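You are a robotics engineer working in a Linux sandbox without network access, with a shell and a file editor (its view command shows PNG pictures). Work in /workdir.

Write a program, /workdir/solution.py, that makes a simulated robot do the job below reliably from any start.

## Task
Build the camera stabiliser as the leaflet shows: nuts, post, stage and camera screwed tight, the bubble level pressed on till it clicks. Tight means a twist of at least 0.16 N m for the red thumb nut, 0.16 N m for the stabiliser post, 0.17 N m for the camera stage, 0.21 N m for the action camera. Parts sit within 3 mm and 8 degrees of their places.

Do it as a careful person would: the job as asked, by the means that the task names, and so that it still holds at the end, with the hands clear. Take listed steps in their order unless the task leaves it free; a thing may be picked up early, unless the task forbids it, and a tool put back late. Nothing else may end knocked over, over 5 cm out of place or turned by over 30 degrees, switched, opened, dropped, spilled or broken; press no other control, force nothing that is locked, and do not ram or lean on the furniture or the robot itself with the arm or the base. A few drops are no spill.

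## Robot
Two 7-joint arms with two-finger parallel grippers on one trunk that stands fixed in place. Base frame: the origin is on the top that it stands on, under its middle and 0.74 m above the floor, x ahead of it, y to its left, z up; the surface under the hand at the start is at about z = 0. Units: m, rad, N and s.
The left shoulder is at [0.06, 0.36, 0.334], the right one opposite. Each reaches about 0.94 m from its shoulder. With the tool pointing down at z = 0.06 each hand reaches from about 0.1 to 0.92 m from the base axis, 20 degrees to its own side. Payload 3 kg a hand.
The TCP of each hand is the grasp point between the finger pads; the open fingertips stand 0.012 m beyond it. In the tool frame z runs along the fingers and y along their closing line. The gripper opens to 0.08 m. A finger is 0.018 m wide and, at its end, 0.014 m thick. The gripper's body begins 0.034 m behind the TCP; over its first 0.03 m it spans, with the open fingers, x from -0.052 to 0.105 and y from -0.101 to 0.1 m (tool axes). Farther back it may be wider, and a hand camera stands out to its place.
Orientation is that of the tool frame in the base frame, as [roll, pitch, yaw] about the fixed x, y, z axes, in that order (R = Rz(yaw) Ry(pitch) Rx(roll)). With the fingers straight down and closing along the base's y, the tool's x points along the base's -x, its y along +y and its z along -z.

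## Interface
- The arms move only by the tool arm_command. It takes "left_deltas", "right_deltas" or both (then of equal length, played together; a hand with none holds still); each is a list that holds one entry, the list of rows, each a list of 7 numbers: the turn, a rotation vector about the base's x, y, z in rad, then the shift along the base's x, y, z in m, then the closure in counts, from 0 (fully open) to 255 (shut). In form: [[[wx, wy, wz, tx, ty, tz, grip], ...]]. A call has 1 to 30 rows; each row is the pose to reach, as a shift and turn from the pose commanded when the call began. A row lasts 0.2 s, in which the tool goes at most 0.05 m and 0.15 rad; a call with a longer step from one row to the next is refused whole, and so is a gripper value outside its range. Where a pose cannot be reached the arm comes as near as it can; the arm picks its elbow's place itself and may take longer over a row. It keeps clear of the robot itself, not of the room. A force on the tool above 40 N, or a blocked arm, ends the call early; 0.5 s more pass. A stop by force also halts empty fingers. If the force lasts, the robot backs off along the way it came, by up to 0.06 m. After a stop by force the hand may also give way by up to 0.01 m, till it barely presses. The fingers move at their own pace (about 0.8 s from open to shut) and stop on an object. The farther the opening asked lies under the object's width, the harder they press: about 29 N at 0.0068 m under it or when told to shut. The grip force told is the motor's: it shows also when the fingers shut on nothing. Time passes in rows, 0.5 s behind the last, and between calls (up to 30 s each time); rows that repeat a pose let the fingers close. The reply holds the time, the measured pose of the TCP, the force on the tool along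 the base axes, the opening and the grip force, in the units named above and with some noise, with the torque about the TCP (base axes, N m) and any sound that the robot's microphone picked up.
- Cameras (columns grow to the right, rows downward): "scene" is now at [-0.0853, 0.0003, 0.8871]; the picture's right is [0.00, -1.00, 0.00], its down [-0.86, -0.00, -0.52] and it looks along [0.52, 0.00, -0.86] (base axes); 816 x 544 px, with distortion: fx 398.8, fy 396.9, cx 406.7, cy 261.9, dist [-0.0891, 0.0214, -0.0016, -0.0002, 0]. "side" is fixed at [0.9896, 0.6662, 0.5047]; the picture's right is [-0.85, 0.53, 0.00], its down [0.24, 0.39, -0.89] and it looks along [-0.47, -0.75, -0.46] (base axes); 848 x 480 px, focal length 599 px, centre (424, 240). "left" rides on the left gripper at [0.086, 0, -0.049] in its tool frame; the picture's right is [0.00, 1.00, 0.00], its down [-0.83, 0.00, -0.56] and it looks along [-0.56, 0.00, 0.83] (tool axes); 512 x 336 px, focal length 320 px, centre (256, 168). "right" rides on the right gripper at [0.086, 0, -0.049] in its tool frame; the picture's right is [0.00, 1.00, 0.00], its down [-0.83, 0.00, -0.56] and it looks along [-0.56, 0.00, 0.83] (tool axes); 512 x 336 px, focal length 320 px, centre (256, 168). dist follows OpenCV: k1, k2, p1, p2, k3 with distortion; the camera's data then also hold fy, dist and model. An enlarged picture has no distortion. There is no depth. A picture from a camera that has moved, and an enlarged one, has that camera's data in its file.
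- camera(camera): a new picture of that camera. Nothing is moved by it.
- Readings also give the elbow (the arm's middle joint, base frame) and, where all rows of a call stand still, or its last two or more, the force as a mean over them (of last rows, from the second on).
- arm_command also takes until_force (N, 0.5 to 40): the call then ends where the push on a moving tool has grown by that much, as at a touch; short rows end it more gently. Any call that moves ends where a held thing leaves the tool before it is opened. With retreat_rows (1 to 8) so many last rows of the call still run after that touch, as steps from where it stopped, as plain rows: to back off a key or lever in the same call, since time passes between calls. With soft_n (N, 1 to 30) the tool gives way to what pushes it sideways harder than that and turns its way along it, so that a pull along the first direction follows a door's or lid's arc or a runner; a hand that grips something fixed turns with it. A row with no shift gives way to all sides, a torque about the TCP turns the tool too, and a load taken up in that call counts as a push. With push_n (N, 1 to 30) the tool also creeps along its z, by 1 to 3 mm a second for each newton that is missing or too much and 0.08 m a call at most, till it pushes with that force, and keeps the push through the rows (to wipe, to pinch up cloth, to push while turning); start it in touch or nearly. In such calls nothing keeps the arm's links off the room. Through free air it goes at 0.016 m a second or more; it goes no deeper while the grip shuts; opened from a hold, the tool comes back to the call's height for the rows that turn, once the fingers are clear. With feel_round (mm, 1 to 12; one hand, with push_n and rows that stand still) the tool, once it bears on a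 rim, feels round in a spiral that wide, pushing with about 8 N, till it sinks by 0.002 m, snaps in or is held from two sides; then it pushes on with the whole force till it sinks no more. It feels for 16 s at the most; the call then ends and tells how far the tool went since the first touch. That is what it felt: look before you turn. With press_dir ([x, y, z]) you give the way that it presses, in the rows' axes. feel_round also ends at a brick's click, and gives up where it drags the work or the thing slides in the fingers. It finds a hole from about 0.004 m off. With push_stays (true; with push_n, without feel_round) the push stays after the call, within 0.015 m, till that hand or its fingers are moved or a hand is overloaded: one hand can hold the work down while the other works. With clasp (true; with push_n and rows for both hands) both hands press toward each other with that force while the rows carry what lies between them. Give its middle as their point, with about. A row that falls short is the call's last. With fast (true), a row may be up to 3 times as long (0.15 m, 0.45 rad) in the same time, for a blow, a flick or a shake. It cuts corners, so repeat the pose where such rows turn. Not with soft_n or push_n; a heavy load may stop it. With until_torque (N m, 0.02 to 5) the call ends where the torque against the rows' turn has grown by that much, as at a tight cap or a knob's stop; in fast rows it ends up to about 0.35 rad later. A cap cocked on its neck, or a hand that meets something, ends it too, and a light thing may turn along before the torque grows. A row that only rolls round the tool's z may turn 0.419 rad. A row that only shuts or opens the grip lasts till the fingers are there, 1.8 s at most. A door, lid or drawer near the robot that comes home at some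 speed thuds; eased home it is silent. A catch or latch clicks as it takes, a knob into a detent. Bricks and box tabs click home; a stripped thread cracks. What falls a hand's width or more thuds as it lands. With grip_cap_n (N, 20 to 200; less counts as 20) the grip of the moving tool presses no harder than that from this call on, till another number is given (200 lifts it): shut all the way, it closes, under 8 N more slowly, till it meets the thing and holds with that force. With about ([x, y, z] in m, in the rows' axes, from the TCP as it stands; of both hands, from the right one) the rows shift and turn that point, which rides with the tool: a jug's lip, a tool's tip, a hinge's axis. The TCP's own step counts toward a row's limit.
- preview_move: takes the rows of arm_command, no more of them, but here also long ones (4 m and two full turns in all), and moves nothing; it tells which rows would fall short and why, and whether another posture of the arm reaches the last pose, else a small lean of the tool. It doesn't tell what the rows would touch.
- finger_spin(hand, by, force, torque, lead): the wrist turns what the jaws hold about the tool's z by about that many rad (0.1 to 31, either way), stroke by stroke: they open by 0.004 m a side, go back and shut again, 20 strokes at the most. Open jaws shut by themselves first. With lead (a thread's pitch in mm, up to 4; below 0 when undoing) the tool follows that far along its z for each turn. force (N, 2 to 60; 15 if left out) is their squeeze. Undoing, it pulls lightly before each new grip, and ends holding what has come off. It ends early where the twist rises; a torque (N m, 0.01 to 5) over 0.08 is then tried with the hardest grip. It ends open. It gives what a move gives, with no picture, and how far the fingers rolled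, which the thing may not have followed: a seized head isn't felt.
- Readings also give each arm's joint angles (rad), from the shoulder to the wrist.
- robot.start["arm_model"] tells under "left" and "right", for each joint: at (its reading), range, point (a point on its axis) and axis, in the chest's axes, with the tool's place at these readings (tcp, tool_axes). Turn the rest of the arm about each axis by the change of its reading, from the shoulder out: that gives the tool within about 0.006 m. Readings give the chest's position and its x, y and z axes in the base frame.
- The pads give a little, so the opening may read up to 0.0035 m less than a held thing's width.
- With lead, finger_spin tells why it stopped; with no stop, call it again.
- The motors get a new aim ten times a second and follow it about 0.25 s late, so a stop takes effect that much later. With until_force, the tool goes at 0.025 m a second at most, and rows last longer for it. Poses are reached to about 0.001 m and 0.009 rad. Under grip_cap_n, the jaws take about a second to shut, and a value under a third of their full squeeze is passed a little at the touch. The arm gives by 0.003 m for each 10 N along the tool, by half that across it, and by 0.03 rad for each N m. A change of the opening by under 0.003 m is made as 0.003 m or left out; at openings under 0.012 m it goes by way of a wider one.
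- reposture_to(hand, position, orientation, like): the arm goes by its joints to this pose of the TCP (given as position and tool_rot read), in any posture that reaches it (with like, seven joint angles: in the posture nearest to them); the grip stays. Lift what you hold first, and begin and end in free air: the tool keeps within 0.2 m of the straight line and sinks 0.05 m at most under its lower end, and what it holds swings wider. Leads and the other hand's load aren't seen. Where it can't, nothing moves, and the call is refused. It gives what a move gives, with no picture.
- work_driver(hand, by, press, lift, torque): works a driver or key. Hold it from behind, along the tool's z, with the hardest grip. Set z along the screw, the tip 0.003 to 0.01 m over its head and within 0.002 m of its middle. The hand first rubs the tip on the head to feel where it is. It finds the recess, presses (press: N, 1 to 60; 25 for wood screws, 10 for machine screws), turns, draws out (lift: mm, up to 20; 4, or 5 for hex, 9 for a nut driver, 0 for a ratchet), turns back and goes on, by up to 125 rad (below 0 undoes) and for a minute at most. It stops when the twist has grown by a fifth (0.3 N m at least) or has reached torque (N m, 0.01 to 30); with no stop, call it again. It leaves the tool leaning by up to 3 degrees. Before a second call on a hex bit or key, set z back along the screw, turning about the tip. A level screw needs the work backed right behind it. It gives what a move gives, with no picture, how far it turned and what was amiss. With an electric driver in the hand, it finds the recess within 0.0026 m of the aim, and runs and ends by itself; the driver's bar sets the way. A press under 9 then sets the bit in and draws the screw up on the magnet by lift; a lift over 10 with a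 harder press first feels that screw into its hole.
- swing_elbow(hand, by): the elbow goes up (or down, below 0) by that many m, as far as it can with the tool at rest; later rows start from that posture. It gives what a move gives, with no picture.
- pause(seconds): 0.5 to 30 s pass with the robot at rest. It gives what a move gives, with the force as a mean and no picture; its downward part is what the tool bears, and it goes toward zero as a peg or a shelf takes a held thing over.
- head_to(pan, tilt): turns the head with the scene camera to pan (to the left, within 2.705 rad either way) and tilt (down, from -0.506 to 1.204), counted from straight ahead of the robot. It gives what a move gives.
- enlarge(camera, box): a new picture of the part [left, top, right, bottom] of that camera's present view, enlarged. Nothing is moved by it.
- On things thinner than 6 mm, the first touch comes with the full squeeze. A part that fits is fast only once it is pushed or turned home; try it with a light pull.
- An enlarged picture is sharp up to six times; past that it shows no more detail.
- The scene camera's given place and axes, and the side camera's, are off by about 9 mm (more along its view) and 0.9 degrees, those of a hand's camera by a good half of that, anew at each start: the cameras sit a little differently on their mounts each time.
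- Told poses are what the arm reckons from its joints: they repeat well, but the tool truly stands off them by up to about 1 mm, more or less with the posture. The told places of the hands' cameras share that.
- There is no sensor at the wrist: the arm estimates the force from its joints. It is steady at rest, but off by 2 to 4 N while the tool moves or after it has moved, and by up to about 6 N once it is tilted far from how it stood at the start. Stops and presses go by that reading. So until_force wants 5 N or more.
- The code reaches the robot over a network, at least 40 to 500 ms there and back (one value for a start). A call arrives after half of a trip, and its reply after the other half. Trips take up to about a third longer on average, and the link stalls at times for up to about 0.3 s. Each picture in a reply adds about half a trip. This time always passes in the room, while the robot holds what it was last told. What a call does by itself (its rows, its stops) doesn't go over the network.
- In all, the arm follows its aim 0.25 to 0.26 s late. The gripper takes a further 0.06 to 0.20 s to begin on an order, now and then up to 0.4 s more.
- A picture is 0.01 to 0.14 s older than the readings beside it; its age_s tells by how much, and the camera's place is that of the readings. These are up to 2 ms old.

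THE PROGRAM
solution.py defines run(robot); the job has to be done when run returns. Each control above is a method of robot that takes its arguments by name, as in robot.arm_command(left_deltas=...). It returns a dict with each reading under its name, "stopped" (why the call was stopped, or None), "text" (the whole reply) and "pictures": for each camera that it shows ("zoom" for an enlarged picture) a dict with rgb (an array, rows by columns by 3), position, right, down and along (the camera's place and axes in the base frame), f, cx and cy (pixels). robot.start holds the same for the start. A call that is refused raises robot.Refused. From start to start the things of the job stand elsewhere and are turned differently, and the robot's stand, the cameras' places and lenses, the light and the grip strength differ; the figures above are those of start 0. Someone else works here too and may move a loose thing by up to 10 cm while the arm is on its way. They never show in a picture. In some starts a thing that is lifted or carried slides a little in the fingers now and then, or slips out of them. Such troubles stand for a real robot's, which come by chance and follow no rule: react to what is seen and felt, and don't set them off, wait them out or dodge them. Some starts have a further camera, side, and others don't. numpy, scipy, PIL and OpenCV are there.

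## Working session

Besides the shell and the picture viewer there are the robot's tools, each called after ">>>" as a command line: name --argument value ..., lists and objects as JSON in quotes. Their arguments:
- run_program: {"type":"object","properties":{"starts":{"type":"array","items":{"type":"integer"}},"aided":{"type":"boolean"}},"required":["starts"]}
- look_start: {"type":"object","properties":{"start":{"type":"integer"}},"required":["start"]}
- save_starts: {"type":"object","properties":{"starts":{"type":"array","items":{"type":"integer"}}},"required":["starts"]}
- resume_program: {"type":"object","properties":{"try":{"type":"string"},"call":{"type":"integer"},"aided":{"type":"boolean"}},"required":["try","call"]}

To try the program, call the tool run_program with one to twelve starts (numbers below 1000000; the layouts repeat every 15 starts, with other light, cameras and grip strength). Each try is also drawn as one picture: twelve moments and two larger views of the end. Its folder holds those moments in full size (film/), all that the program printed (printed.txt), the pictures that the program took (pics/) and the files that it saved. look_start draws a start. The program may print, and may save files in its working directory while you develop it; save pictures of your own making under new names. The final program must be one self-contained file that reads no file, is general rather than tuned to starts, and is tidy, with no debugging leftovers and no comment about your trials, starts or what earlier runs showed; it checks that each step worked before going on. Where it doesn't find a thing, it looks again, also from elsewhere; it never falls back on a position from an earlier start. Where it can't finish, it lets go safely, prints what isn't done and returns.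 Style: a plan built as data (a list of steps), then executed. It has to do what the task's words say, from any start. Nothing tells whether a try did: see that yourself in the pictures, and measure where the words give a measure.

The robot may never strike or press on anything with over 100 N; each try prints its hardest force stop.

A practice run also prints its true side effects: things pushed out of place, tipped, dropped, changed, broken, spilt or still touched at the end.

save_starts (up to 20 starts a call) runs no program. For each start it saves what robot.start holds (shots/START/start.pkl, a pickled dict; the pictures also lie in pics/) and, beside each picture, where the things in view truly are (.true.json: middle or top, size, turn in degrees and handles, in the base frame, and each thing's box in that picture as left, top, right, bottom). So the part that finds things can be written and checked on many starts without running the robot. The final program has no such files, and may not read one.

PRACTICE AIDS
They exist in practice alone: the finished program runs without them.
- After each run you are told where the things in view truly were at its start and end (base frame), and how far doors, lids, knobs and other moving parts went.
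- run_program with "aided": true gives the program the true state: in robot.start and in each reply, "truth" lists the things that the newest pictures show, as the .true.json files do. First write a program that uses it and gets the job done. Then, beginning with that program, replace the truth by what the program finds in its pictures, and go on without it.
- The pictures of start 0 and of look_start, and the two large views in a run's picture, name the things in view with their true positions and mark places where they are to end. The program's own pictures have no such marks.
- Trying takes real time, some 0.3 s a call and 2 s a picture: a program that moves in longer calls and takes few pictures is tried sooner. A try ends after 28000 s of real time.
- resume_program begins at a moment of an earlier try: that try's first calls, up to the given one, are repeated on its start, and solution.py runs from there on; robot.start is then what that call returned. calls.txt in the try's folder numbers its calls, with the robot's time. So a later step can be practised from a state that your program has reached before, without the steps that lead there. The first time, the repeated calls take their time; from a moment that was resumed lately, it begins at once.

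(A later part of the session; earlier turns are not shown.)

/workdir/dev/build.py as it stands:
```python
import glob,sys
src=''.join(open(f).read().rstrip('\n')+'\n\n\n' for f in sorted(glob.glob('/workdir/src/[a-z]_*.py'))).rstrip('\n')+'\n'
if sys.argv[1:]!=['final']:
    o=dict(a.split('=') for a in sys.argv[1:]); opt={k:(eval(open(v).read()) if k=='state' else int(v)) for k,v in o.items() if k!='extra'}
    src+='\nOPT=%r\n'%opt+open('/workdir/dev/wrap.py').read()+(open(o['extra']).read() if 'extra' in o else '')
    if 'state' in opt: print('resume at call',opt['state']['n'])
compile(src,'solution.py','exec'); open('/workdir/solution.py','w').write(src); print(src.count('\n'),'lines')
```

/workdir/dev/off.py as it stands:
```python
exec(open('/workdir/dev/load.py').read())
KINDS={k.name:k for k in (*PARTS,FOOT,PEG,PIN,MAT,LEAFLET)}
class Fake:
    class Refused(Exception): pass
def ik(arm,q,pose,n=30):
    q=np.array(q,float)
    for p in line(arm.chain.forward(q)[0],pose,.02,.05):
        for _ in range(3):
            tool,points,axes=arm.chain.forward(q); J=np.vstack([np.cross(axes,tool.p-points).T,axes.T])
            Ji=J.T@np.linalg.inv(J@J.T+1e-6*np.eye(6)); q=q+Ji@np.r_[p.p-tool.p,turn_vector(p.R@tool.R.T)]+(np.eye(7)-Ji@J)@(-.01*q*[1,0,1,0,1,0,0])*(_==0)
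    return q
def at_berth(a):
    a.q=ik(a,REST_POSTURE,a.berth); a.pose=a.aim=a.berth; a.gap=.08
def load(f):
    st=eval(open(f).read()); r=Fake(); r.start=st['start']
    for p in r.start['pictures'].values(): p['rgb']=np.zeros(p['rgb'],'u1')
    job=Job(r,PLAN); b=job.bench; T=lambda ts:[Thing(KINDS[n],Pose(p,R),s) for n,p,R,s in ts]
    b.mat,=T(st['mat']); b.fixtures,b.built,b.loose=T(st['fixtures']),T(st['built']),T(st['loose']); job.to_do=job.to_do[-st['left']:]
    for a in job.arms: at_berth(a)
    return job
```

```bash
cd /workdir && (timeout 560 python dev/survey.py runs/028_start75 runs/028_start76 runs/028_start77 runs/028_start78 runs/028_start79 runs/028_start80 2>&1 | tail -40); cat dev/wrap.py | head -120
```

```text
runs/028_start75 n 15 min 0.43 lack [] [] peg [array([-75., 276.,  -0.])] {'mat': 0.47, 'leaf': 0.7, 'wood': 0.29, 'stab': 0.56, 'acti': 0.67, 'gimb': 0.59} 27s
runs/028_start76 n 15 min 0.39 lack [] [] peg [array([-76., 276.,  -0.])] {'mat': 0.6, 'leaf': 0.69, 'wood': 0.6, 'stab': 0.49, 'acti': 0.65, 'gimb': 0.62} 18s
runs/028_start77 n 15 min 0.41 lack [] [] peg [array([-79., 275.,  -0.])] {'mat': 0.61, 'leaf': 0.6, 'wood': 0.57, 'stab': 0.57, 'acti': 0.59, 'gimb': 0.5} 21s
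runs/028_start78 n 15 min 0.32 lack [] [] peg [array([-73., 277.,  -0.])] {'mat': 0.45, 'leaf': 0.59, 'wood': 0.63, 'stab': 0.52, 'acti': 0.62, 'gimb': 0.32} 15s
runs/028_start79 n 15 min 0.43 lack [] [] peg [array([-77., 276.,  -0.])] {'mat': 0.43, 'leaf': 0.64, 'wood': 0.57, 'stab': 0.56, 'acti': 0.64, 'gimb': 0.53} 29s
runs/028_start80 n 14 min 0.47 lack ['gimbal handle'] [] peg [array([-73., 277.,  -0.])] {'mat': 0.35, 'leaf': 0.56, 'wood': 0.6, 'stab': 0.5, 'acti': 0.58} 23s


# ======== DEV HARNESS
import pickle,time as _time,base64,traceback,functools,types
np.set_printoptions(precision=1,suppress=True,linewidth=250); cv2.setNumThreads(1)
_log=open(OPT.get('log','log.txt'),'w'); _S=types.SimpleNamespace(n=0,t=0,depth=0,truth=[],views=[],job=None,t0=_time.time(),pic=0)
def L(*a): print('%5d %6.1f'%(_S.n,_S.t),' '*_S.depth,*a,file=_log,flush=True)
def PS(p): return '%s yaw %.1f tilt %.1f'%(p.p*1000,p.yaw/DEG,p.tilt/DEG)
def TS(t):
    s='%s %s s%.2f'%(t.kind.name,PS(t.pose),t.score)
    c=[u for u in _S.truth if u['name']==t.kind.name and 'tilt' in u]
    if c:
        u=min(c,key=lambda u:norm(t.centre-u['centre'])); s+=' | err %s true yaw %s tilt %s'%((t.centre-u['centre'])*1000,u['yaw'],u['tilt'])
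    return s
class Proxy:
    def __init__(s,r,start): s._r=r; s.start=start; s.Refused=r.Refused
    def __getattr__(s,name):
        def call(**kw):
            _S.n+=1
            if _time.time()-_S.t0>OPT.get('wall',3600) or _S.n>OPT.get('calls',1800): L('LIMIT'); print('LIMIT'); raise SystemError
            try: r=getattr(s._r,name)(**kw)
            except s._r.Refused as e: _S.n-=OPT.get('refused_uncounted',0); L('REFUSED',name,e); raise
            _S.t=r.get('time',_S.t)
            if r.get('truth') and r.get('pictures'): _S.truth=r['truth']
            side=kw.get('hand') or ('left' if 'left_deltas' in kw else 'right' if 'right_deltas' in kw else None)
            if side:
                rows=np.array(kw.get(side+'_deltas',[[[0]*7]])[0]); R=Rotation.from_euler('xyz',r[side+'_tool_rot']).as_matrix()
                extra=[l for l in r['text'].split('\n') if l and not l.startswith(('left_','right_','chest','head pan','time','left joints','right joints'))]
                L('.',side[0],name[:4]*(name!='arm_command'),'n%d'%len(rows),'g%d'%rows[-1][6],*['%s=%s'%(k[-6:],v) for k,v in kw.items() if k.startswith(('until','push','feel'))],'p',np.array(r[side+'_position'])*1000,'yaw %.1f tilt %.1f'%(Pose(R=R@DOWN).yaw/DEG,angle_between(R[:,2],-Z)/DEG),'F',r[side+'_wrist_force'],'T',r[side+'_ft_torque'],'gap %.1f gf %.0f el %.2f'%(r[side+'_finger_gap']*1000,r[side+'_grip_force'],r[side+'_elbow'][2]),'q',np.array(r[side+'_joint angles']) if len(rows)>8 else '',' | '.join(extra).replace('the commanded pose is now the measured one','').replace('the force on the tool changed by as much as','F').replace('the torque grew by the amount asked','T').replace(' (%s hand)'%side,'')[:300])
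            return r
        return call
def _draw(view,things):
    im=view.rgb[...,::-1].clip(0,255).astype('u1').copy()
    for t in things:
        P,T=t.outline(view.eye,max(5*view.scale(t.centre),1*MM)); P=P[view.in_sight(P,[o for o in things if o is not t])]
        for u in view.project(P): cv2.circle(im,(int(round(u[0])),int(round(u[1]))),0,(255,0,255),-1)
    return im
def _save(tag,extra=()):
    if not OPT.get('pics',1): _S.views=[]; return
    b=_S.job.bench; things=[t for t in [*b.things,*extra] if t]
    for v in _S.views[-3:]:
        _S.pic+=1; ex=[a.load.moved(v.tool) for a in _S.job.arms if a.load and hasattr(v,'tool') and tag in('line_up','measure_load')]
        try: cv2.imwrite('v%04d_%d_%s.jpg'%(_S.n,_S.pic,tag),_draw(v,things+ex),[1,80])
        except Exception as e: L('draw failed',e)
    _S.views=[]
def _wrap(cls,name,after=None,save=False):
    f=getattr(cls,name)
    @functools.wraps(f)
    def g(self,*a,**k):
        c0=_time.process_time(); L('>',name,*[x.kind.name if isinstance(x,Thing) else x.side if isinstance(x,Arm) else x.name if isinstance(x,Kind) else '' for x in a]); _S.depth+=1
        try:
            r=f(self,*a,**k)
            if after: after(self,r,*a)
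            if save: _save(name)
            return r
        except Failed as e:
            L('FAILED',e); _save('failed_'+name); raise
        finally:
            _S.depth-=1
            if _time.process_time()-c0>8: L('cpu',name,'%.0f'%(_time.process_time()-c0))
    setattr(cls,name,g)
def _all(self,r,*a):
    for t in self.bench.things: L(TS(t))
_snap=Camera.view
def snap(self,*a): v=_snap(self,*a); _S.views.append(v); return v
Camera.view=snap
_lk=likeness
def likeness(things,views,others=(),**k):
    s=_lk(things,views,others,**k)
    import sys
    fn=sys._getframe(1).f_code.co_name
    if fn in('grip','measure_load'): L('likeness',fn,'%.2f'%s,TS(things[0]))
    if fn=='seek_work': L('work %.2f'%s,PS(things[0].pose))
    return s
_wrap(Job,'thread_bites',lambda s,r,*a:L('bites',r))
_wrap(Eyes,'first_survey',_all,True); _wrap(Eyes,'survey',_all,True); _wrap(Eyes,'search',_all,True)
_wrap(Eyes,'calibrate',lambda s,r,a:(L('mount',a.camera.mount.p*1000,turn_vector(a.camera.mount.R)/DEG,a.camera.mat_colour),_all(s,r)),True)
_wrap(Eyes,'examine',lambda s,r,a,t:L(TS(t)),True)
_wrap(Job,'grip',lambda s,r,a,t,g,c:L('grasp',PS(g.pose),'gap %.0f margin %.0f cost %.2f'%(g.gap*1000,g.margin*1000,g.cost),'load',PS(a.load.pose)),True)
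_wrap(Job,'line_up',lambda s,r,a,st:L('tip',r[0]*1000,'home',PS(r[1]),'load',PS(a.load.pose),'foot',PS(s.bench.foot.pose)),True)
_wrap(Job,'sight',lambda s,r,a,st,p:L('height %.1f'%((p.pose.p[2]-s.seat(st).p[2])*1000),r,TS(p),'foot',TS(s.bench.foot)),True)
_wrap(Job,'way_to_swing',lambda s,r,a,p,v,an:L('swing %.1f'%(an/DEG),r and '%.1f'%(r[0]/DEG)))
for _n in ('restage','lay_down','fetch','thread_on','free_hands','take_hold'): _wrap(Job,_n,None,_n=='restage')
_tt=Job.try_twist
def try_twist(s,a,g): r=_tt(s,a,g); L('twist %.2f turned %.0f'%(r,s.turned/DEG)); return r
Job.try_twist=try_twist
for _n in ('turn_tight','push_to_click'): _wrap(Job,_n,lambda s,r,*a:L('felt',r))
_KINDS={k.name:k for k in (*PARTS,FOOT,PEG,PIN,MAT,LEAFLET)}
def _dump(job):
    b=job.bench; T=lambda ts:[(t.kind.name,t.pose.p.tolist(),t.pose.R.tolist(),float(t.score)) for t in ts]; P=lambda p:(p.p.tolist(),p.R.tolist())
    st={k:v for k,v in job.robot.start.items() if k not in('pictures','truth','text')}; st['text']=''
    st['pictures']={c:{k:(v.shape if k=='rgb' else np.array(v).tolist()) for k,v in p.items()} for c,p in job.robot.start['pictures'].items()}
    return dict(start=st,mat=T([b.mat]),fixtures=T(b.fixtures),built=T(b.built),loose=T(b.loose),left=len(job.to_do),n=_S.n,head=P(job.eyes.head_pose),
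        cams=[(P(c.mount),c.mat_colour.tolist()) for c in [a.camera for a in job.arms]+[job.eyes.head]],cal=[a.calibrated for a in job.arms],closure=[a.closure for a in job.arms])
def _step(f):
    def g(job,step):
        k=len(PLAN)-len(job.to_do)
        if k>=OPT.get('stop',99): raise SystemError
        L('=== STEP',k,step.name,'wall %.0f'%(_time.time()-_S.t0))
        if k and OPT.get('pics',1) and not getattr(step,'dumped',0): open('state%02d.txt'%k,'w').write(repr(_dump(job))); step.dumped=1
        return f(job,step)
    return g
_ACT={s:s.action for s in PLAN}
def run(robot):
    st=OPT.get('state')
    if st:
        for p in st['start']['pictures'].values(): p['rgb']=np.zeros(p['rgb'],'u1')
    job=_S.job=Job(Proxy(robot,st['start'] if st else robot.start),PLAN)
    if st:
        b=job.bench; T=lambda ts:[Thing(_KINDS[n],Pose(p,R),s) for n,p,R,s in ts]
        b.mat,=T(st['mat']); b.fixtures,b.built,b.loose=T(st['fixtures']),T(st['built']),T(st['loose']); job.to_do=job.to_do[-st['left']:]; _S.n=st['n']; job.eyes.head_pose=Pose(*st['head'])
        for c,(m,col) in zip([a.camera for a in job.arms]+[job.eyes.head],st['cams']): c.mount,c.mat_colour=Pose(*m),np.array(col)
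        for a,c,cl in zip(job.arms,st['cal'],st['closure']): a.calibrated=c; a.closure=cl; a.read(robot.start); a.aim=a.pose
    for s in PLAN: s.action=_step(_ACT[s]); s.dumped=0
    try:
        if 'extra' in globals(): extra(job)
        else: job.carry_out()
    except SystemError: pass
    except Exception: L(traceback.format_exc()); print(traceback.format_exc()[-500:])
    L('END left',len(job.to_do)); print('left',len(job.to_do),'t',_S.t,'wall %.0f'%(_time.time()-_S.t0))
```

```bash
cd /workdir && python dev/build.py wall=7500 calls=1500 && cp -r src tmp/src_029
```

```text
2308 lines
```

```bash
cd /workdir && grep -n "gimbal handle" runs/028_start80/log.txt | head -5 | cut -c1-220; grep -n "gimbal handle" runs/028_start70/log.txt | head -4 | cut -c1-220; ls runs/028_start80 | head -20; cat dev/off.py | head -40
```

```text
735:  460  952.4   > search gimbal handle
765:  478  991.2    gimbal handle [282.9 196.5  16.4] yaw -32.5 tilt 89.3 s0.37 | err [-31.3  72.8   0.9] true yaw 161.0 tilt 90
766:  478  991.2   > examine left gimbal handle
769:  482 1004.4    gimbal handle [277.4 179.   16.1] yaw 166.2 tilt 90.4 s0.52 | err [-0.7  0.6  0.4] true yaw 161.0 tilt 90
770:  482 1004.4   > restage left gimbal handle
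13:    9    7.1   gimbal handle [525.7 140.2  35.7] yaw 80.2 tilt 90.7 s0.48 | err [-59.2   2.7   4. ] true yaw -97.0 tilt 90
43:   23   45.8   gimbal handle [518.6 142.7  35.7] yaw 81.0 tilt 90.7 s0.48 | err [-66.7   5.    4. ] true yaw -97.0 tilt 90
74:   41   74.9   gimbal handle [518.6 142.7  35.7] yaw 81.0 tilt 90.7 s0.48 | err [-66.7   5.    4. ] true yaw -97.0 tilt 90
158:   80  131.8   gimbal handle [518.9 142.8  35.4] yaw 79.4 tilt 91.1 s0.47 | err [-66.4   5.1   3.9] true yaw -97.0 tilt 90
calls.txt
film
film.png
log.txt
pics
printed.txt
solution.py
state01.txt
state02.txt
state03.txt
state04.txt
state05.txt
state06.txt
state07.txt
state08.txt
state09.txt
state10.txt
state11.txt
state12.txt
state13.txt
exec(open('/workdir/dev/load.py').read())
KINDS={k.name:k for k in (*PARTS,FOOT,PEG,PIN,MAT,LEAFLET)}
class Fake:
    class Refused(Exception): pass
def ik(arm,q,pose,n=30):
    q=np.array(q,float)
    for p in line(arm.chain.forward(q)[0],pose,.02,.05):
        for _ in range(3):
            tool,points,axes=arm.chain.forward(q); J=np.vstack([np.cross(axes,tool.p-points).T,axes.T])
            Ji=J.T@np.linalg.inv(J@J.T+1e-6*np.eye(6)); q=q+Ji@np.r_[p.p-tool.p,turn_vector(p.R@tool.R.T)]+(np.eye(7)-Ji@J)@(-.01*q*[1,0,1,0,1,0,0])*(_==0)
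    return q
def at_berth(a):
    a.q=ik(a,REST_POSTURE,a.berth); a.pose=a.aim=a.berth; a.gap=.08
def load(f):
    st=eval(open(f).read()); r=Fake(); r.start=st['start']
    for p in r.start['pictures'].values(): p['rgb']=np.zeros(p['rgb'],'u1')
    job=Job(r,PLAN); b=job.bench; T=lambda ts:[Thing(KINDS[n],Pose(p,R),s) for n,p,R,s in ts]
    b.mat,=T(st['mat']); b.fixtures,b.built,b.loose=T(st['fixtures']),T(st['built']),T(st['loose']); job.to_do=job.to_do[-st['left']:]
    for a in job.arms: at_berth(a)
    return job
```

>>> run_program --starts '[81,82,83,84,85,86,87,88,89,90,91,92]' --aided true

```text
start 81: the program ran to its end; ended at 1272 s after 721 calls; force stops 0; side effects: none; picture: runs/029_start81/film.png
truly, at the start (base frame, m): large counterweight middle [0.637, -0.244, 0.017], turned 132.0 degrees; large counterweight middle [0.456, -0.245, 0.017], turned 112.0 degrees; small counterweight middle [0.62, -0.162, 0.017], turned -105.0 degrees; large counterweight middle [0.39, -0.517, 0.005], turned -178.0 degrees; large counterweight middle [0.361, -0.23, 0.017], turned -129.0 degrees; small counterweight middle [0.598, -0.5, 0.005], turned -10.0 degrees; bearing ring middle [0.352, -0.064, 0.016], turned 173.0 degrees; gimbal handle middle [0.549, 0.085, 0.026], turned -3.0 degrees; top collar middle [0.628, -0.063, 0.018], turned -65.0 degrees; red thumb nut middle [0.555, -0.194, 0.019], turned 68.0 degrees; red thumb nut middle [0.463, -0.325, 0.019], turned -152.0 degrees; stabiliser post middle [0.41, 0.1, 0.095], turned 90.0 degrees; camera stage middle [0.483, 0.057, 0.026], turned 125.0 degrees; action camera middle [0.325, 0.174, 0.025], turned 0.0 degrees; bubble level middle [0.654, -0.012, 0.019], turned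 23.0 degrees; stabiliser foot middle [0.495, -0.1, 0.039], turned 90.0 degrees
truly, at the end (base frame, m): large counterweight middle [0.508, -0.028, 0.039], turned -161.0 degrees; large counterweight middle [0.508, -0.028, 0.029], turned 89.0 degrees; small counterweight middle [0.508, -0.027, 0.048], turned -53.0 degrees; large counterweight middle [0.487, -0.17, 0.039], turned -97.0 degrees; large counterweight middle [0.488, -0.17, 0.029], turned 129.0 degrees; small counterweight middle [0.487, -0.17, 0.048], turned 69.0 degrees; bearing ring middle [0.497, -0.099, 0.143], turned 106.0 degrees; gimbal handle middle [0.523, -0.104, 0.127], turned 78.0 degrees; top collar middle [0.498, -0.099, 0.173], turned 16.0 degrees; red thumb nut middle [0.508, -0.028, 0.06], turned 107.0 degrees; red thumb nut middle [0.487, -0.17, 0.06], turned -32.0 degrees; stabiliser post middle [0.498, -0.099, 0.107], turned 157.0 degrees; camera stage middle [0.498, -0.099, 0.193], turned -111.0 degrees; action camera middle [0.501, -0.099, 0.227], turned 84.0 degrees; bubble level middle [0.498, -0.099, 0.253], turned 46.0 degrees; tour t-shirt middle [0.286, -0.586, 0.033], its own corners (two of the hem, then the upper outer ends) [[0.262, -0.526, 0.001], [0.309, -0.577, 0.001], [0.276, -0.692, 0.002], [0.247, -0.61, 0.001]], the middle of its top edge [0.262, -0.601, 0.076], 17% lying open
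left 0 t 1271.7 wall 2528

start 82: the program ran to its end; ended at 1280 s after 732 calls; force stops 0; side effects: none; picture: runs/029_start82/film.png
truly, at the start (base frame, m): large counterweight middle [0.569, -0.291, 0.005], turned 128.0 degrees; large counterweight middle [0.423, -0.179, 0.017], turned -175.0 degrees; small counterweight middle [0.612, 0.078, 0.017], turned -75.0 degrees; large counterweight middle [0.576, -0.143, 0.017], turned -29.0 degrees; large counterweight middle [0.347, -0.264, 0.012], turned 1.0 degrees; small counterweight middle [0.33, 0.033, 0.011], turned 152.0 degrees; bearing ring middle [0.619, 0.194, 0.016], turned 107.0 degrees; gimbal handle middle [0.292, 0.288, 0.014], turned -157.0 degrees; top collar middle [0.658, 0.399, 0.018], turned -30.0 degrees; red thumb nut middle [0.423, -0.04, 0.019], turned -132.0 degrees; red thumb nut middle [0.461, -0.263, 0.013], turned -178.0 degrees; stabiliser post middle [0.41, 0.3, 0.095], turned 90.0 degrees; camera stage middle [0.459, 0.377, 0.026], turned -66.0 degrees; action camera middle [0.559, 0.285, 0.032], turned 139.0 degrees; bubble level middle [0.637, 0.446, 0.019], turned -179.0 degrees; stabiliser foot middle [0.495, 0.1, 0.039], turned 90.0 degrees
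truly, at the end (base frame, m): large counterweight middle [0.491, 0.028, 0.039], turned -162.0 degrees; large counterweight middle [0.491, 0.028, 0.029], turned 107.0 degrees; small counterweight middle [0.497, 0.172, 0.048], turned -166.0 degrees; large counterweight middle [0.498, 0.172, 0.029], turned -107.0 degrees; large counterweight middle [0.497, 0.172, 0.039], turned 28.0 degrees; small counterweight middle [0.492, 0.028, 0.048], turned -40.0 degrees; bearing ring middle [0.494, 0.1, 0.144], turned -168.0 degrees; gimbal handle middle [0.52, 0.099, 0.127], turned 87.0 degrees; top collar middle [0.495, 0.1, 0.173], turned -15.0 degrees; red thumb nut middle [0.498, 0.172, 0.06], turned -151.0 degrees; red thumb nut middle [0.491, 0.028, 0.06], turned 86.0 degrees; stabiliser post middle [0.495, 0.1, 0.107], turned -132.0 degrees; camera stage middle [0.495, 0.1, 0.193], turned 71.0 degrees; action camera middle [0.498, 0.1, 0.227], turned 89.0 degrees; bubble level middle [0.495, 0.1, 0.253], turned 149.0 degrees; orange patch lead middle [0.34, 0.65, 0.003]
left 0 t 1280.4 wall 2410

start 83: the program ran to its end; ended at 1337 s after 762 calls; force stops 0; side effects: none; picture: runs/029_start83/film.png
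truly, at the start (base frame, m): large counterweight middle [0.369, -0.409, 0.017], turned 173.0 degrees; large counterweight middle [0.325, -0.301, 0.011], turned 178.0 degrees; small counterweight middle [0.553, -0.433, 0.017], turned 110.0 degrees; large counterweight middle [0.471, -0.42, 0.017], turned 93.0 degrees; large counterweight middle [0.564, -0.29, 0.017], turned -155.0 degrees; small counterweight middle [0.6, -0.149, 0.017], turned 160.0 degrees; bearing ring middle [0.617, -0.079, 0.016], turned 113.0 degrees; gimbal handle middle [0.56, 0.074, 0.026], turned 146.0 degrees; top collar middle [0.663, 0.145, 0.018], turned 164.0 degrees; red thumb nut middle [0.498, -0.494, 0.007], turned -161.0 degrees; red thumb nut middle [0.368, -0.227, 0.019], turned -48.0 degrees; stabiliser post middle [0.41, 0.1, 0.095], turned 90.0 degrees; camera stage middle [0.478, 0.082, 0.026], turned -179.0 degrees; action camera middle [0.364, 0.015, 0.032], turned -44.0 degrees; bubble level middle [0.686, 0.04, 0.011], turned 113.0 degrees; stabiliser foot middle [0.495, -0.1, 0.039], turned 90.0 degrees
truly, at the end (base frame, m): large counterweight middle [0.484, -0.169, 0.039], turned 88.0 degrees; large counterweight middle [0.484, -0.169, 0.029], turned 95.0 degrees; small counterweight middle [0.484, -0.169, 0.048], turned 179.0 degrees; large counterweight middle [0.506, -0.027, 0.039], turned 174.0 degrees; large counterweight middle [0.507, -0.027, 0.029], turned 119.0 degrees; small counterweight middle [0.506, -0.027, 0.048], turned 76.0 degrees; bearing ring middle [0.495, -0.098, 0.144], turned 27.0 degrees; gimbal handle middle [0.52, -0.103, 0.127], turned 77.0 degrees; top collar middle [0.496, -0.098, 0.173], turned -140.0 degrees; red thumb nut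 middle [0.484, -0.169, 0.06], turned -54.0 degrees; red thumb nut middle [0.506, -0.027, 0.06], turned -42.0 degrees; stabiliser post middle [0.495, -0.098, 0.107], turned 74.0 degrees; camera stage middle [0.495, -0.098, 0.193], turned -55.0 degrees; action camera middle [0.499, -0.098, 0.227], turned 84.0 degrees; bubble level middle [0.495, -0.098, 0.253], turned -99.0 degrees; tour t-shirt middle [0.286, -0.586, 0.035], its own corners (two of the hem, then the upper outer ends) [[0.262, -0.526, 0.001], [0.309, -0.577, 0.001], [0.276, -0.692, 0.001], [0.247, -0.61, 0.001]], the middle of its top edge [0.265, -0.602, 0.077], 17% lying open
put on a large counterweight: the fingers did not close well on the large counterweight
press on the bubble level: the bubble level does not lie in the fingers as it should
left 0 t 1337.1 wall 2337

start 84: the program ran to its end; ended at 1327 s after 738 calls; force stops 0; side effects: none; picture: runs/029_start84/film.png
truly, at the start (base frame, m): large counterweight middle [0.392, -0.129, 0.017], turned -108.0 degrees; large counterweight middle [0.399, 0.078, 0.017], turned -99.0 degrees; small counterweight middle [0.508, -0.092, 0.017], turned 88.0 degrees; large counterweight middle [0.321, 0.059, 0.005], turned -37.0 degrees; large counterweight middle [0.319, -0.203, 0.005], turned 64.0 degrees; small counterweight middle [0.413, -0.259, 0.012], turned -157.0 degrees; bearing ring middle [0.643, 0.204, 0.016], turned 59.0 degrees; gimbal handle middle [0.512, 0.443, 0.02], turned -86.0 degrees; top collar middle [0.557, 0.084, 0.018], turned 34.0 degrees; red thumb nut middle [0.458, -0.179, 0.019], turned -138.0 degrees; red thumb nut middle [0.376, -0.037, 0.019], turned 156.0 degrees; stabiliser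 post middle [0.41, 0.3, 0.095], turned 90.0 degrees; camera stage middle [0.354, 0.246, 0.026], turned -104.0 degrees; action camera middle [0.506, 0.253, 0.032], turned -143.0 degrees; bubble level middle [0.66, 0.413, 0.019], turned -141.0 degrees; red patch plug middle [0.433, 0.539, 0.007], turned -25.0 degrees
truly, at the end (base frame, m): large counterweight middle [0.501, 0.172, 0.039], turned -175.0 degrees; large counterweight middle [0.5, 0.172, 0.029], turned 99.0 degrees; small counterweight middle [0.5, 0.172, 0.048], turned 10.0 degrees; large counterweight middle [0.491, 0.028, 0.029], turned -129.0 degrees; large counterweight middle [0.491, 0.028, 0.039], turned 13.0 degrees; small counterweight middle [0.492, 0.029, 0.048], turned -70.0 degrees; bearing ring middle [0.496, 0.1, 0.144], turned 52.0 degrees; gimbal handle middle [0.521, 0.099, 0.126], turned 86.0 degrees; top collar middle [0.496, 0.101, 0.173], turned 83.0 degrees; red thumb nut middle [0.492, 0.028, 0.06], turned 179.0 degrees; red thumb nut middle [0.5, 0.172, 0.06], turned 138.0 degrees; stabiliser post middle [0.496, 0.1, 0.107], turned 47.0 degrees; camera stage middle [0.496, 0.1, 0.193], turned 35.0 degrees; action camera middle [0.499, 0.1, 0.227], turned 89.0 degrees; bubble level middle [0.496, 0.1, 0.253], turned -129.0 degrees; orange patch lead middle [0.34, 0.65, 0.003]
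put on a large counterweight: the large counterweight slipped out of the fingers
put on a large counterweight: the large counterweight slipped out of the fingers
put on a large counterweight: the large counterweight slipped out of the fingers
make room round the foot: the fingers did not close well on the top collar
left 0 t 1326.5 wall 2489

start 85: the program ran to its end; ended at 1328 s after 775 calls; force stops 0; side effects: none; picture: runs/029_start85/film.png
truly, at the start (base frame, m): large counterweight middle [0.392, -0.093, 0.017], turned 114.0 degrees; large counterweight middle [0.374, -0.181, 0.017], turned 74.0 degrees; small counterweight middle [0.565, -0.338, 0.017], turned 143.0 degrees; large counterweight middle [0.404, -0.25, 0.017], turned 14.0 degrees; large counterweight middle [0.608, -0.132, 0.017], turned -1.0 degrees; small counterweight middle [0.65, -0.049, 0.017], turned -141.0 degrees; bearing ring middle [0.459, 0.349, 0.016], turned 58.0 degrees; gimbal handle middle [0.568, 0.165, 0.026], turned -97.0 degrees; top collar middle [0.671, 0.098, 0.013], turned 57.0 degrees; red thumb nut middle [0.463, -0.392, 0.007], turned 39.0 degrees; red thumb nut middle [0.566, -0.27, 0.019], turned 37.0 degrees; stabiliser post middle [0.41, 0.2, 0.095], turned 90.0 degrees; camera stage middle [0.389, 0.094, 0.026], turned 94.0 degrees; action camera middle [0.601, 0.302, 0.032], turned -51.0 degrees; bubble level middle [0.631, 0.054, 0.019], turned 126.0 degrees; stabiliser foot middle [0.495, 0.0, 0.039], turned 90.0 degrees
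truly, at the end (base frame, m): large counterweight middle [0.504, 0.072, 0.029], turned 46.0 degrees; large counterweight middle [0.504, 0.072, 0.039], turned -22.0 degrees; small counterweight middle [0.489, -0.071, 0.048], turned -153.0 degrees; large counterweight middle [0.489, -0.071, 0.039], turned 65.0 degrees; large counterweight middle [0.489, -0.072, 0.029], turned -66.0 degrees; small counterweight middle [0.504, 0.072, 0.048], turned 124.0 degrees; bearing ring middle [0.497, 0.0, 0.144], turned -35.0 degrees; gimbal handle middle [0.521, -0.002, 0.126], turned 84.0 degrees; top collar middle [0.497, 0.0, 0.173], turned 25.0 degrees; red thumb nut middle [0.489, -0.071, 0.06], turned 167.0 degrees; red thumb nut middle [0.504, 0.072, 0.06], turned 14.0 degrees; stabiliser post middle [0.497, 0.0, 0.107], turned -145.0 degrees; camera stage middle [0.497, 0.0, 0.193], turned -151.0 degrees; action camera middle [0.5, 0.0, 0.227], turned 86.0 degrees; bubble level middle [0.497, 0.0, 0.253], turned 88.0 degrees; tour t-shirt middle [0.286, -0.486, 0.035], its own corners (two of the hem, then the upper outer ends) [[0.262, -0.426, 0.001], [0.309, -0.477, 0.001], [0.275, -0.592, 0.001], [0.247, -0.511, 0.001]], the middle of its top edge [0.264, -0.502, 0.077], 17% lying open
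put on a small counterweight: the fingers did not close well on the small counterweight
left 0 t 1327.4 wall 2512

start 86: the program ran to its end; ended at 1254 s after 728 calls; force stops 0; side effects: none; picture: runs/029_start86/film.png
truly, at the start (base frame, m): large counterweight middle [0.391, -0.092, 0.017], turned -54.0 degrees; large counterweight middle [0.359, -0.225, 0.017], turned -98.0 degrees; small counterweight middle [0.629, -0.192, 0.017], turned 173.0 degrees; large counterweight middle [0.513, -0.28, 0.017], turned -95.0 degrees; large counterweight middle [0.591, -0.058, 0.017], turned -98.0 degrees; small counterweight middle [0.372, -0.289, 0.017], turned 58.0 degrees; bearing ring middle [0.664, 0.218, 0.016], turned -164.0 degrees; gimbal handle middle [0.364, 0.108, 0.026], turned 92.0 degrees; top collar middle [0.561, 0.01, 0.018], turned -27.0 degrees; red thumb nut middle [0.627, -0.115, 0.019], turned 55.0 degrees; red thumb nut middle [0.643, -0.377, 0.007], turned -152.0 degrees; stabiliser post middle [0.41, 0.2, 0.095], turned 90.0 degrees; camera stage middle [0.534, 0.161, 0.026], turned -171.0 degrees; action camera middle [0.551, 0.261, 0.032], turned 157.0 degrees; bubble level middle [0.64, 0.174, 0.019], turned -105.0 degrees; tour t-shirt middle [0.286, -0.486, 0.035], its own corners (two of the hem, then the upper outer ends) [[0.262, -0.426, 0.001], [0.309, -0.477, 0.001], [0.276, -0.592, 0.001], [0.247, -0.51, 0.001]], the middle of its top edge [0.265, -0.502, 0.077], 17% lying open
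truly, at the end (base frame, m): large counterweight middle [0.492, -0.073, 0.029], turned -88.0 degrees; large counterweight middle [0.502, 0.071, 0.039], turned -174.0 degrees; small counterweight middle [0.502, 0.071, 0.048], turned -115.0 degrees; large counterweight middle [0.492, -0.073, 0.039], turned -41.0 degrees; large counterweight middle [0.502, 0.071, 0.029], turned 168.0 degrees; small counterweight middle [0.493, -0.073, 0.048], turned 74.0 degrees; bearing ring middle [0.497, -0.001, 0.143], turned -83.0 degrees; gimbal handle middle [0.522, -0.003, 0.127], turned 86.0 degrees; top collar middle [0.497, -0.001, 0.173], turned -100.0 degrees; red thumb nut middle [0.501, 0.071, 0.06], turned 32.0 degrees; red thumb nut middle [0.492, -0.073, 0.06], turned -10.0 degrees; stabiliser post middle [0.497, -0.001, 0.107], turned 48.0 degrees; camera stage middle [0.497, -0.001, 0.193], turned -167.0 degrees; action camera middle [0.5, -0.001, 0.227], turned 89.0 degrees; bubble level middle [0.497, -0.001, 0.253], turned -119.0 degrees; tour t-shirt middle [0.286, -0.486, 0.035], its own corners (two of the hem, then the upper outer ends) [[0.262, -0.426, 0.001], [0.309, -0.477, 0.001], [0.276, -0.592, 0.001], [0.247, -0.51, 0.001]], the middle of its top edge [0.265, -0.502, 0.077], 17% lying open
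put on a large counterweight: the large counterweight slipped out of the fingers
left 0 t 1253.6 wall 2438

start 87: the program ran to its end; ended at 1671 s after 780 calls; force stops 0; side effects: none; picture: runs/029_start87/film.png
truly, at the start (base frame, m): large counterweight middle [0.371, -0.273, 0.017], turned -156.0 degrees; large counterweight middle [0.637, -0.135, 0.017], turned 74.0 degrees; small counterweight middle [0.421, -0.099, 0.017], turned 6.0 degrees; large counterweight middle [0.385, -0.199, 0.017], turned -1.0 degrees; large counterweight middle [0.374, -0.393, 0.005], turned 114.0 degrees; small counterweight middle [0.313, -0.109, 0.005], turned -159.0 degrees; bearing ring middle [0.658, 0.023, 0.016], turned 134.0 degrees; gimbal handle middle [0.307, 0.121, 0.015], turned 25.0 degrees; top collar middle [0.419, 0.052, 0.018], turned -67.0 degrees; red thumb nut middle [0.455, -0.199, 0.019], turned 15.0 degrees; red thumb nut middle [0.326, -0.185, 0.007], turned -65.0 degrees; stabiliser post middle [0.41, 0.2, 0.095], turned 90.0 degrees; camera stage middle [0.371, 0.254, 0.026], turned 9.0 degrees; action camera middle [0.603, 0.151, 0.032], turned -25.0 degrees; bubble level middle [0.585, 0.046, 0.019], turned 42.0 degrees; stabiliser foot middle [0.495, 0.0, 0.039], turned 90.0 degrees
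truly, at the end (base frame, m): large counterweight middle [0.507, 0.071, 0.039], turned 108.0 degrees; large counterweight middle [0.507, 0.07, 0.029], turned -19.0 degrees; small counterweight middle [0.507, 0.07, 0.048], turned -60.0 degrees; large counterweight middle [0.49, -0.073, 0.029], turned -99.0 degrees; large counterweight middle [0.49, -0.073, 0.039], turned 79.0 degrees; small counterweight middle [0.489, -0.072, 0.048], turned -90.0 degrees; bearing ring middle [0.498, -0.001, 0.143], turned 90.0 degrees; gimbal handle middle [0.523, -0.005, 0.127], turned 84.0 degrees; top collar middle [0.499, -0.001, 0.173], turned -64.0 degrees; red thumb nut middle [0.507, 0.07, 0.06], turned 141.0 degrees; red thumb nut middle [0.49, -0.073, 0.06], turned 33.0 degrees; stabiliser post middle [0.498, -0.001, 0.107], turned -146.0 degrees; camera stage middle [0.498, -0.001, 0.193], turned -116.0 degrees; action camera middle [0.502, -0.002, 0.227], turned 86.0 degrees; bubble level middle [0.498, -0.001, 0.253], turned 94.0 degrees; tour t-shirt middle [0.286, -0.486, 0.035], its own corners (two of the hem, then the upper outer ends) [[0.262, -0.426, 0.001], [0.309, -0.477, 0.001], [0.275, -0.592, 0.001], [0.247, -0.511, 0.001]], the middle of its top edge [0.264, -0.502, 0.077], 17% lying open
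put on a large counterweight: the fingers did not close well on the large counterweight
screw on a thumb nut: the fingers met something on their way to the red thumb nut
left 0 t 1671.2 wall 2798

start 88: the program ran to its end; ended at 1300 s after 770 calls; force stops 0; side effects: none; picture: runs/029_start88/film.png
truly, at the start (base frame, m): large counterweight middle [0.405, -0.395, 0.017], turned 90.0 degrees; large counterweight middle [0.614, -0.152, 0.017], turned 114.0 degrees; small counterweight middle [0.647, -0.509, 0.005], turned 15.0 degrees; large counterweight middle [0.569, -0.243, 0.017], turned 122.0 degrees; large counterweight middle [0.474, -0.391, 0.017], turned -29.0 degrees; small counterweight middle [0.424, -0.151, 0.017], turned -94.0 degrees; bearing ring middle [0.663, -0.231, 0.016], turned -115.0 degrees; gimbal handle middle [0.351, 0.217, 0.02], turned 170.0 degrees; top collar middle [0.674, 0.092, 0.012], turned -53.0 degrees; red thumb nut middle [0.387, -0.477, 0.007], turned 82.0 degrees; red thumb nut middle [0.475, -0.227, 0.019], turned -3.0 degrees; stabiliser post middle [0.41, 0.1, 0.095], turned 90.0 degrees; camera stage middle [0.358, 0.014, 0.026], turned 17.0 degrees; action camera middle [0.54, 0.153, 0.032], turned -48.0 degrees; bubble level middle [0.412, -0.064, 0.019], turned -164.0 degrees; stabiliser foot middle [0.495, -0.1, 0.039], turned 90.0 degrees
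truly, at the end (base frame, m): large counterweight middle [0.486, -0.171, 0.039], turned 98.0 degrees; large counterweight middle [0.503, -0.029, 0.029], turned 32.0 degrees; small counterweight middle [0.485, -0.171, 0.048], turned 85.0 degrees; large counterweight middle [0.485, -0.171, 0.029], turned 45.0 degrees; large counterweight middle [0.503, -0.029, 0.039], turned -79.0 degrees; small counterweight middle [0.503, -0.028, 0.048], turned -114.0 degrees; bearing ring middle [0.494, -0.1, 0.143], turned -111.0 degrees; gimbal handle middle [0.519, -0.102, 0.127], turned 83.0 degrees; top collar middle [0.494, -0.1, 0.174], turned -150.0 degrees; red thumb nut middle [0.486, -0.171, 0.06], turned -156.0 degrees; red thumb nut middle [0.502, -0.028, 0.06], turned 120.0 degrees; stabiliser post middle [0.494, -0.1, 0.107], turned -156.0 degrees; camera stage middle [0.494, -0.1, 0.193], turned 170.0 degrees; action camera middle [0.497, -0.1, 0.227], turned 80.0 degrees; bubble level middle [0.494, -0.1, 0.253], turned 146.0 degrees; tour t-shirt middle [0.286, -0.586, 0.035], its own corners (two of the hem, then the upper outer ends) [[0.262, -0.526, 0.001], [0.309, -0.577, 0.001], [0.276, -0.692, 0.001], [0.247, -0.61, 0.001]], the middle of its top edge [0.265, -0.602, 0.077], 17% lying open
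put on a large counterweight: the large counterweight has moved
put on the handle: the gimbal handle slipped out of the fingers
put on the handle: the gimbal handle slipped out of the fingers
left 0 t 1299.9 wall 2458

start 89: the program ran to its end; ended at 1539 s after 780 calls; force stops 0; side effects: none; picture: runs/029_start89/film.png
truly, at the start (base frame, m): large counterweight middle [0.278, -0.369, 0.005], turned -67.0 degrees; large counterweight middle [0.416, -0.383, 0.017], turned -41.0 degrees; small counterweight middle [0.625, -0.323, 0.017], turned 87.0 degrees; large counterweight middle [0.374, -0.205, 0.017], turned -16.0 degrees; large counterweight middle [0.563, -0.314, 0.017], turned -178.0 degrees; small counterweight middle [0.643, -0.143, 0.017], turned 179.0 degrees; bearing ring middle [0.674, 0.065, 0.011], turned 155.0 degrees; gimbal handle middle [0.408, 0.047, 0.026], turned 29.0 degrees; top collar middle [0.456, 0.22, 0.018], turned -134.0 degrees; red thumb nut middle [0.564, -0.427, 0.019], turned -50.0 degrees; red thumb nut middle [0.569, -0.169, 0.019], turned 161.0 degrees; stabiliser post middle [0.41, 0.1, 0.095], turned 90.0 degrees; camera stage middle [0.509, 0.139, 0.026], turned 134.0 degrees; action camera middle [0.61, 0.086, 0.032], turned 111.0 degrees; bubble level middle [0.556, -0.118, 0.019], turned 142.0 degrees; stabiliser foot middle [0.495, -0.1, 0.039], turned 90.0 degrees
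truly, at the end (base frame, m): large counterweight middle [0.492, -0.172, 0.039], turned -4.0 degrees; large counterweight middle [0.498, -0.027, 0.039], turned 30.0 degrees; small counterweight middle [0.492, -0.172, 0.048], turned 57.0 degrees; large counterweight middle [0.498, -0.028, 0.029], turned -91.0 degrees; large counterweight middle [0.492, -0.171, 0.029], turned -152.0 degrees; small counterweight middle [0.498, -0.028, 0.048], turned 102.0 degrees; bearing ring middle [0.495, -0.099, 0.144], turned -125.0 degrees; gimbal handle middle [0.52, -0.1, 0.126], turned 88.0 degrees; top collar middle [0.495, -0.099, 0.173], turned -84.0 degrees; red thumb nut middle [0.492, -0.172, 0.06], turned 23.0 degrees; red thumb nut middle [0.498, -0.028, 0.06], turned 128.0 degrees; stabiliser post middle [0.495, -0.1, 0.107], turned -151.0 degrees; camera stage middle [0.495, -0.1, 0.193], turned -132.0 degrees; action camera middle [0.499, -0.1, 0.227], turned 89.0 degrees; bubble level middle [0.495, -0.1, 0.254], turned 114.0 degrees; tour t-shirt middle [0.286, -0.586, 0.035], its own corners (two of the hem, then the upper outer ends) [[0.262, -0.526, 0.001], [0.309, -0.577, 0.001], [0.276, -0.692, 0.001], [0.247, -0.61, 0.001]], the middle of its top edge [0.265, -0.602, 0.077], 17% lying open
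screw on a thumb nut: the fingers did not close well on the red thumb nut
screw on the post: the stabiliser post slipped out of the fingers
left 0 t 1538.6 wall 2709

start 90: the program ran to its end; ended at 924 s after 448 calls; force stops 0; side effects: none; picture: runs/029_start90/film.png
truly, at the start (base frame, m): large counterweight middle [0.311, -0.319, 0.005], turned -131.0 degrees; large counterweight middle [0.411, -0.161, 0.017], turned -104.0 degrees; small counterweight middle [0.495, -0.149, 0.017], turned 82.0 degrees; large counterweight middle [0.621, -0.231, 0.017], turned -150.0 degrees; large counterweight middle [0.571, -0.392, 0.005], turned 117.0 degrees; small counterweight middle [0.426, -0.358, 0.013], turned 2.0 degrees; bearing ring middle [0.671, -0.051, 0.012], turned -159.0 degrees; gimbal handle middle [0.395, 0.27, 0.052], turned -147.0 degrees; top collar middle [0.641, 0.302, 0.018], turned -47.0 degrees; red thumb nut middle [0.374, -0.051, 0.019], turned -92.0 degrees; red thumb nut middle [0.331, -0.241, 0.013], turned 81.0 degrees; stabiliser post middle [0.41, 0.2, 0.095], turned 90.0 degrees; camera stage middle [0.484, 0.296, 0.026], turned 102.0 degrees; action camera middle [0.551, 0.274, 0.032], turned 89.0 degrees; bubble level middle [0.655, 0.109, 0.019], turned -105.0 degrees; stabiliser foot middle [0.495, 0.0, 0.039], turned 90.0 degrees
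truly, at the end (base frame, m): large counterweight middle [0.494, 0.072, 0.039], turned 168.0 degrees; large counterweight middle [0.494, 0.072, 0.029], turned -163.0 degrees; small counterweight middle [0.495, -0.073, 0.049], turned 23.0 degrees; large counterweight middle [0.494, -0.073, 0.029], turned -73.0 degrees; large counterweight middle [0.494, -0.072, 0.039], turned -158.0 degrees; small counterweight middle [0.495, 0.072, 0.048], turned 34.0 degrees; bearing ring middle [0.671, -0.051, 0.012], turned -158.0 degrees; gimbal handle middle [0.395, 0.27, 0.052], turned -147.0 degrees; top collar middle [0.641, 0.302, 0.018], turned -47.0 degrees; red thumb nut middle [0.495, 0.072, 0.06], turned -135.0 degrees; red thumb nut middle [0.331, -0.241, 0.013], turned 81.0 degrees; stabiliser post middle [0.41, 0.2, 0.095], turned 90.0 degrees; camera stage middle [0.484, 0.296, 0.026], turned 102.0 degrees; action camera middle [0.551, 0.274, 0.032], turned 89.0 degrees; bubble level middle [0.655, 0.109, 0.019], turned -105.0 degrees; tour t-shirt middle [0.286, -0.486, 0.035], its own corners (two of the hem, then the upper outer ends) [[0.262, -0.426, 0.001], [0.309, -0.477, 0.001], [0.275, -0.592, 0.001], [0.247, -0.511, 0.001]], the middle of its top edge [0.265, -0.502, 0.077], 17% lying open
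put on a small counterweight: the two views of the small counterweight do not agree
screw on a thumb nut: found no way to take the red thumb nut
screw on a thumb nut: found no way to take the red thumb nut
screw on a thumb nut: found no way to take the red thumb nut
screw on a thumb nut: found no way to take the red thumb nut
screw on a thumb nut: found no way to take the red thumb nut
screw on a thumb nut: found no way to take the red thumb nut
screw on a thumb nut: found no way to take the red thumb nut
screw on a thumb nut: found no way to take the red thumb nut
screw on a thumb nut: found no way to take the red thumb nut
screw on a thumb nut: found no way to take the red thumb nut
left 12 t 923.8 wall 1477

start 91: the program ran to its end; ended at 1344 s after 755 calls; force stops 0; side effects: none; picture: runs/029_start91/film.png
truly, at the start (base frame, m): large counterweight middle [0.63, -0.295, 0.017], turned 69.0 degrees; large counterweight middle [0.332, -0.467, 0.011], turned 168.0 degrees; small counterweight middle [0.376, -0.366, 0.017], turned -1.0 degrees; large counterweight middle [0.582, -0.505, 0.005], turned 66.0 degrees; large counterweight middle [0.585, -0.395, 0.017], turned 144.0 degrees; small counterweight middle [0.298, -0.373, 0.005], turned 19.0 degrees; bearing ring middle [0.648, 0.237, 0.016], turned 28.0 degrees; gimbal handle middle [0.48, 0.174, 0.026], turned -58.0 degrees; top collar middle [0.618, 0.138, 0.018], turned -149.0 degrees; red thumb nut middle [0.613, -0.186, 0.019], turned -155.0 degrees; red thumb nut middle [0.486, -0.459, 0.012], turned -59.0 degrees; stabiliser post middle [0.41, 0.1, 0.095], turned 90.0 degrees; camera stage middle [0.498, 0.107, 0.026], turned 151.0 degrees; action camera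 middle [0.347, 0.132, 0.032], turned -121.0 degrees; bubble level middle [0.607, -0.068, 0.019], turned -95.0 degrees; stabiliser foot middle [0.495, -0.1, 0.039], turned 90.0 degrees
truly, at the end (base frame, m): large counterweight middle [0.499, -0.029, 0.029], turned -9.0 degrees; large counterweight middle [0.493, -0.172, 0.039], turned -96.0 degrees; small counterweight middle [0.499, -0.028, 0.048], turned -93.0 degrees; large counterweight middle [0.499, -0.029, 0.039], turned 139.0 degrees; large counterweight middle [0.493, -0.172, 0.029], turned 84.0 degrees; small counterweight middle [0.493, -0.173, 0.048], turned 91.0 degrees; bearing ring middle [0.496, -0.101, 0.144], turned -53.0 degrees; gimbal handle middle [0.521, -0.102, 0.126], turned 87.0 degrees; top collar middle [0.496, -0.101, 0.173], turned 145.0 degrees; red thumb nut middle [0.499, -0.029, 0.06], turned 148.0 degrees; red thumb nut middle [0.493, -0.173, 0.06], turned 47.0 degrees; stabiliser post middle [0.496, -0.101, 0.107], turned -149.0 degrees; camera stage middle [0.496, -0.101, 0.193], turned -86.0 degrees; action camera middle [0.499, -0.101, 0.227], turned 90.0 degrees; bubble level middle [0.496, -0.101, 0.253], turned -111.0 degrees; tour t-shirt middle [0.286, -0.586, 0.035], its own corners (two of the hem, then the upper outer ends) [[0.262, -0.526, 0.001], [0.309, -0.577, 0.001], [0.276, -0.692, 0.001], [0.247, -0.61, 0.001]], the middle of its top edge [0.265, -0.602, 0.077], 17% lying open
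left 0 t 1343.5 wall 2535

start 92: the program ran to its end; ended at 1496 s after 758 calls; force stops 0; side effects: none; picture: runs/029_start92/film.png
truly, at the start (base frame, m): large counterweight middle [0.59, -0.055, 0.017], turned -90.0 degrees; large counterweight middle [0.472, -0.225, 0.017], turned 42.0 degrees; small counterweight middle [0.304, -0.273, 0.005], turned 148.0 degrees; large counterweight middle [0.402, -0.356, 0.015], turned -125.0 degrees; large counterweight middle [0.567, -0.416, 0.005], turned -33.0 degrees; small counterweight middle [0.611, -0.164, 0.017], turned -88.0 degrees; bearing ring middle [0.521, 0.341, 0.016], turned -9.0 degrees; gimbal handle middle [0.293, 0.26, 0.014], turned 146.0 degrees; top collar middle [0.62, 0.031, 0.018], turned 68.0 degrees; red thumb nut middle [0.632, -0.372, 0.007], turned -25.0 degrees; red thumb nut middle [0.452, -0.132, 0.019], turned -91.0 degrees; stabiliser post middle [0.41, 0.2, 0.095], turned 90.0 degrees; camera stage middle [0.382, 0.078, 0.026], turned 119.0 degrees; action camera middle [0.56, 0.176, 0.032], turned -178.0 degrees; bubble level middle [0.402, 0.012, 0.019], turned 0.0 degrees; stabiliser foot middle [0.495, 0.0, 0.039], turned 90.0 degrees
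truly, at the end (base frame, m): large counterweight middle [0.499, 0.071, 0.029], turned -146.0 degrees; large counterweight middle [0.495, -0.073, 0.029], turned 102.0 degrees; small counterweight middle [0.495, -0.072, 0.048], turned 177.0 degrees; large counterweight middle [0.498, 0.072, 0.039], turned -56.0 degrees; large counterweight middle [0.495, -0.073, 0.039], turned 41.0 degrees; small counterweight middle [0.498, 0.072, 0.048], turned -17.0 degrees; bearing ring middle [0.497, 0.0, 0.144], turned -93.0 degrees; gimbal handle middle [0.522, -0.001, 0.126], turned 89.0 degrees; top collar middle [0.497, 0.0, 0.173], turned 135.0 degrees; red thumb nut middle [0.495, -0.073, 0.06], turned 126.0 degrees; red thumb nut middle [0.498, 0.071, 0.06], turned -108.0 degrees; stabiliser post middle [0.497, -0.001, 0.107], turned -139.0 degrees; camera stage middle [0.497, -0.001, 0.193], turned -145.0 degrees; action camera middle [0.5, -0.001, 0.227], turned 89.0 degrees; bubble level middle [0.497, -0.001, 0.253], turned -13.0 degrees; tour t-shirt middle [0.287, -0.486, 0.035], its own corners (two of the hem, then the upper outer ends) [[0.262, -0.426, 0.001], [0.309, -0.477, 0.001], [0.276, -0.592, 0.001], [0.247, -0.51, 0.001]], the middle of its top edge [0.265, -0.502, 0.077], 17% lying open
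put on the handle: the fingers met something on their way to the gimbal handle
screw on the camera: the action camera does not lie in the fingers as it should
left 0 t 1496.2 wall 2684
```

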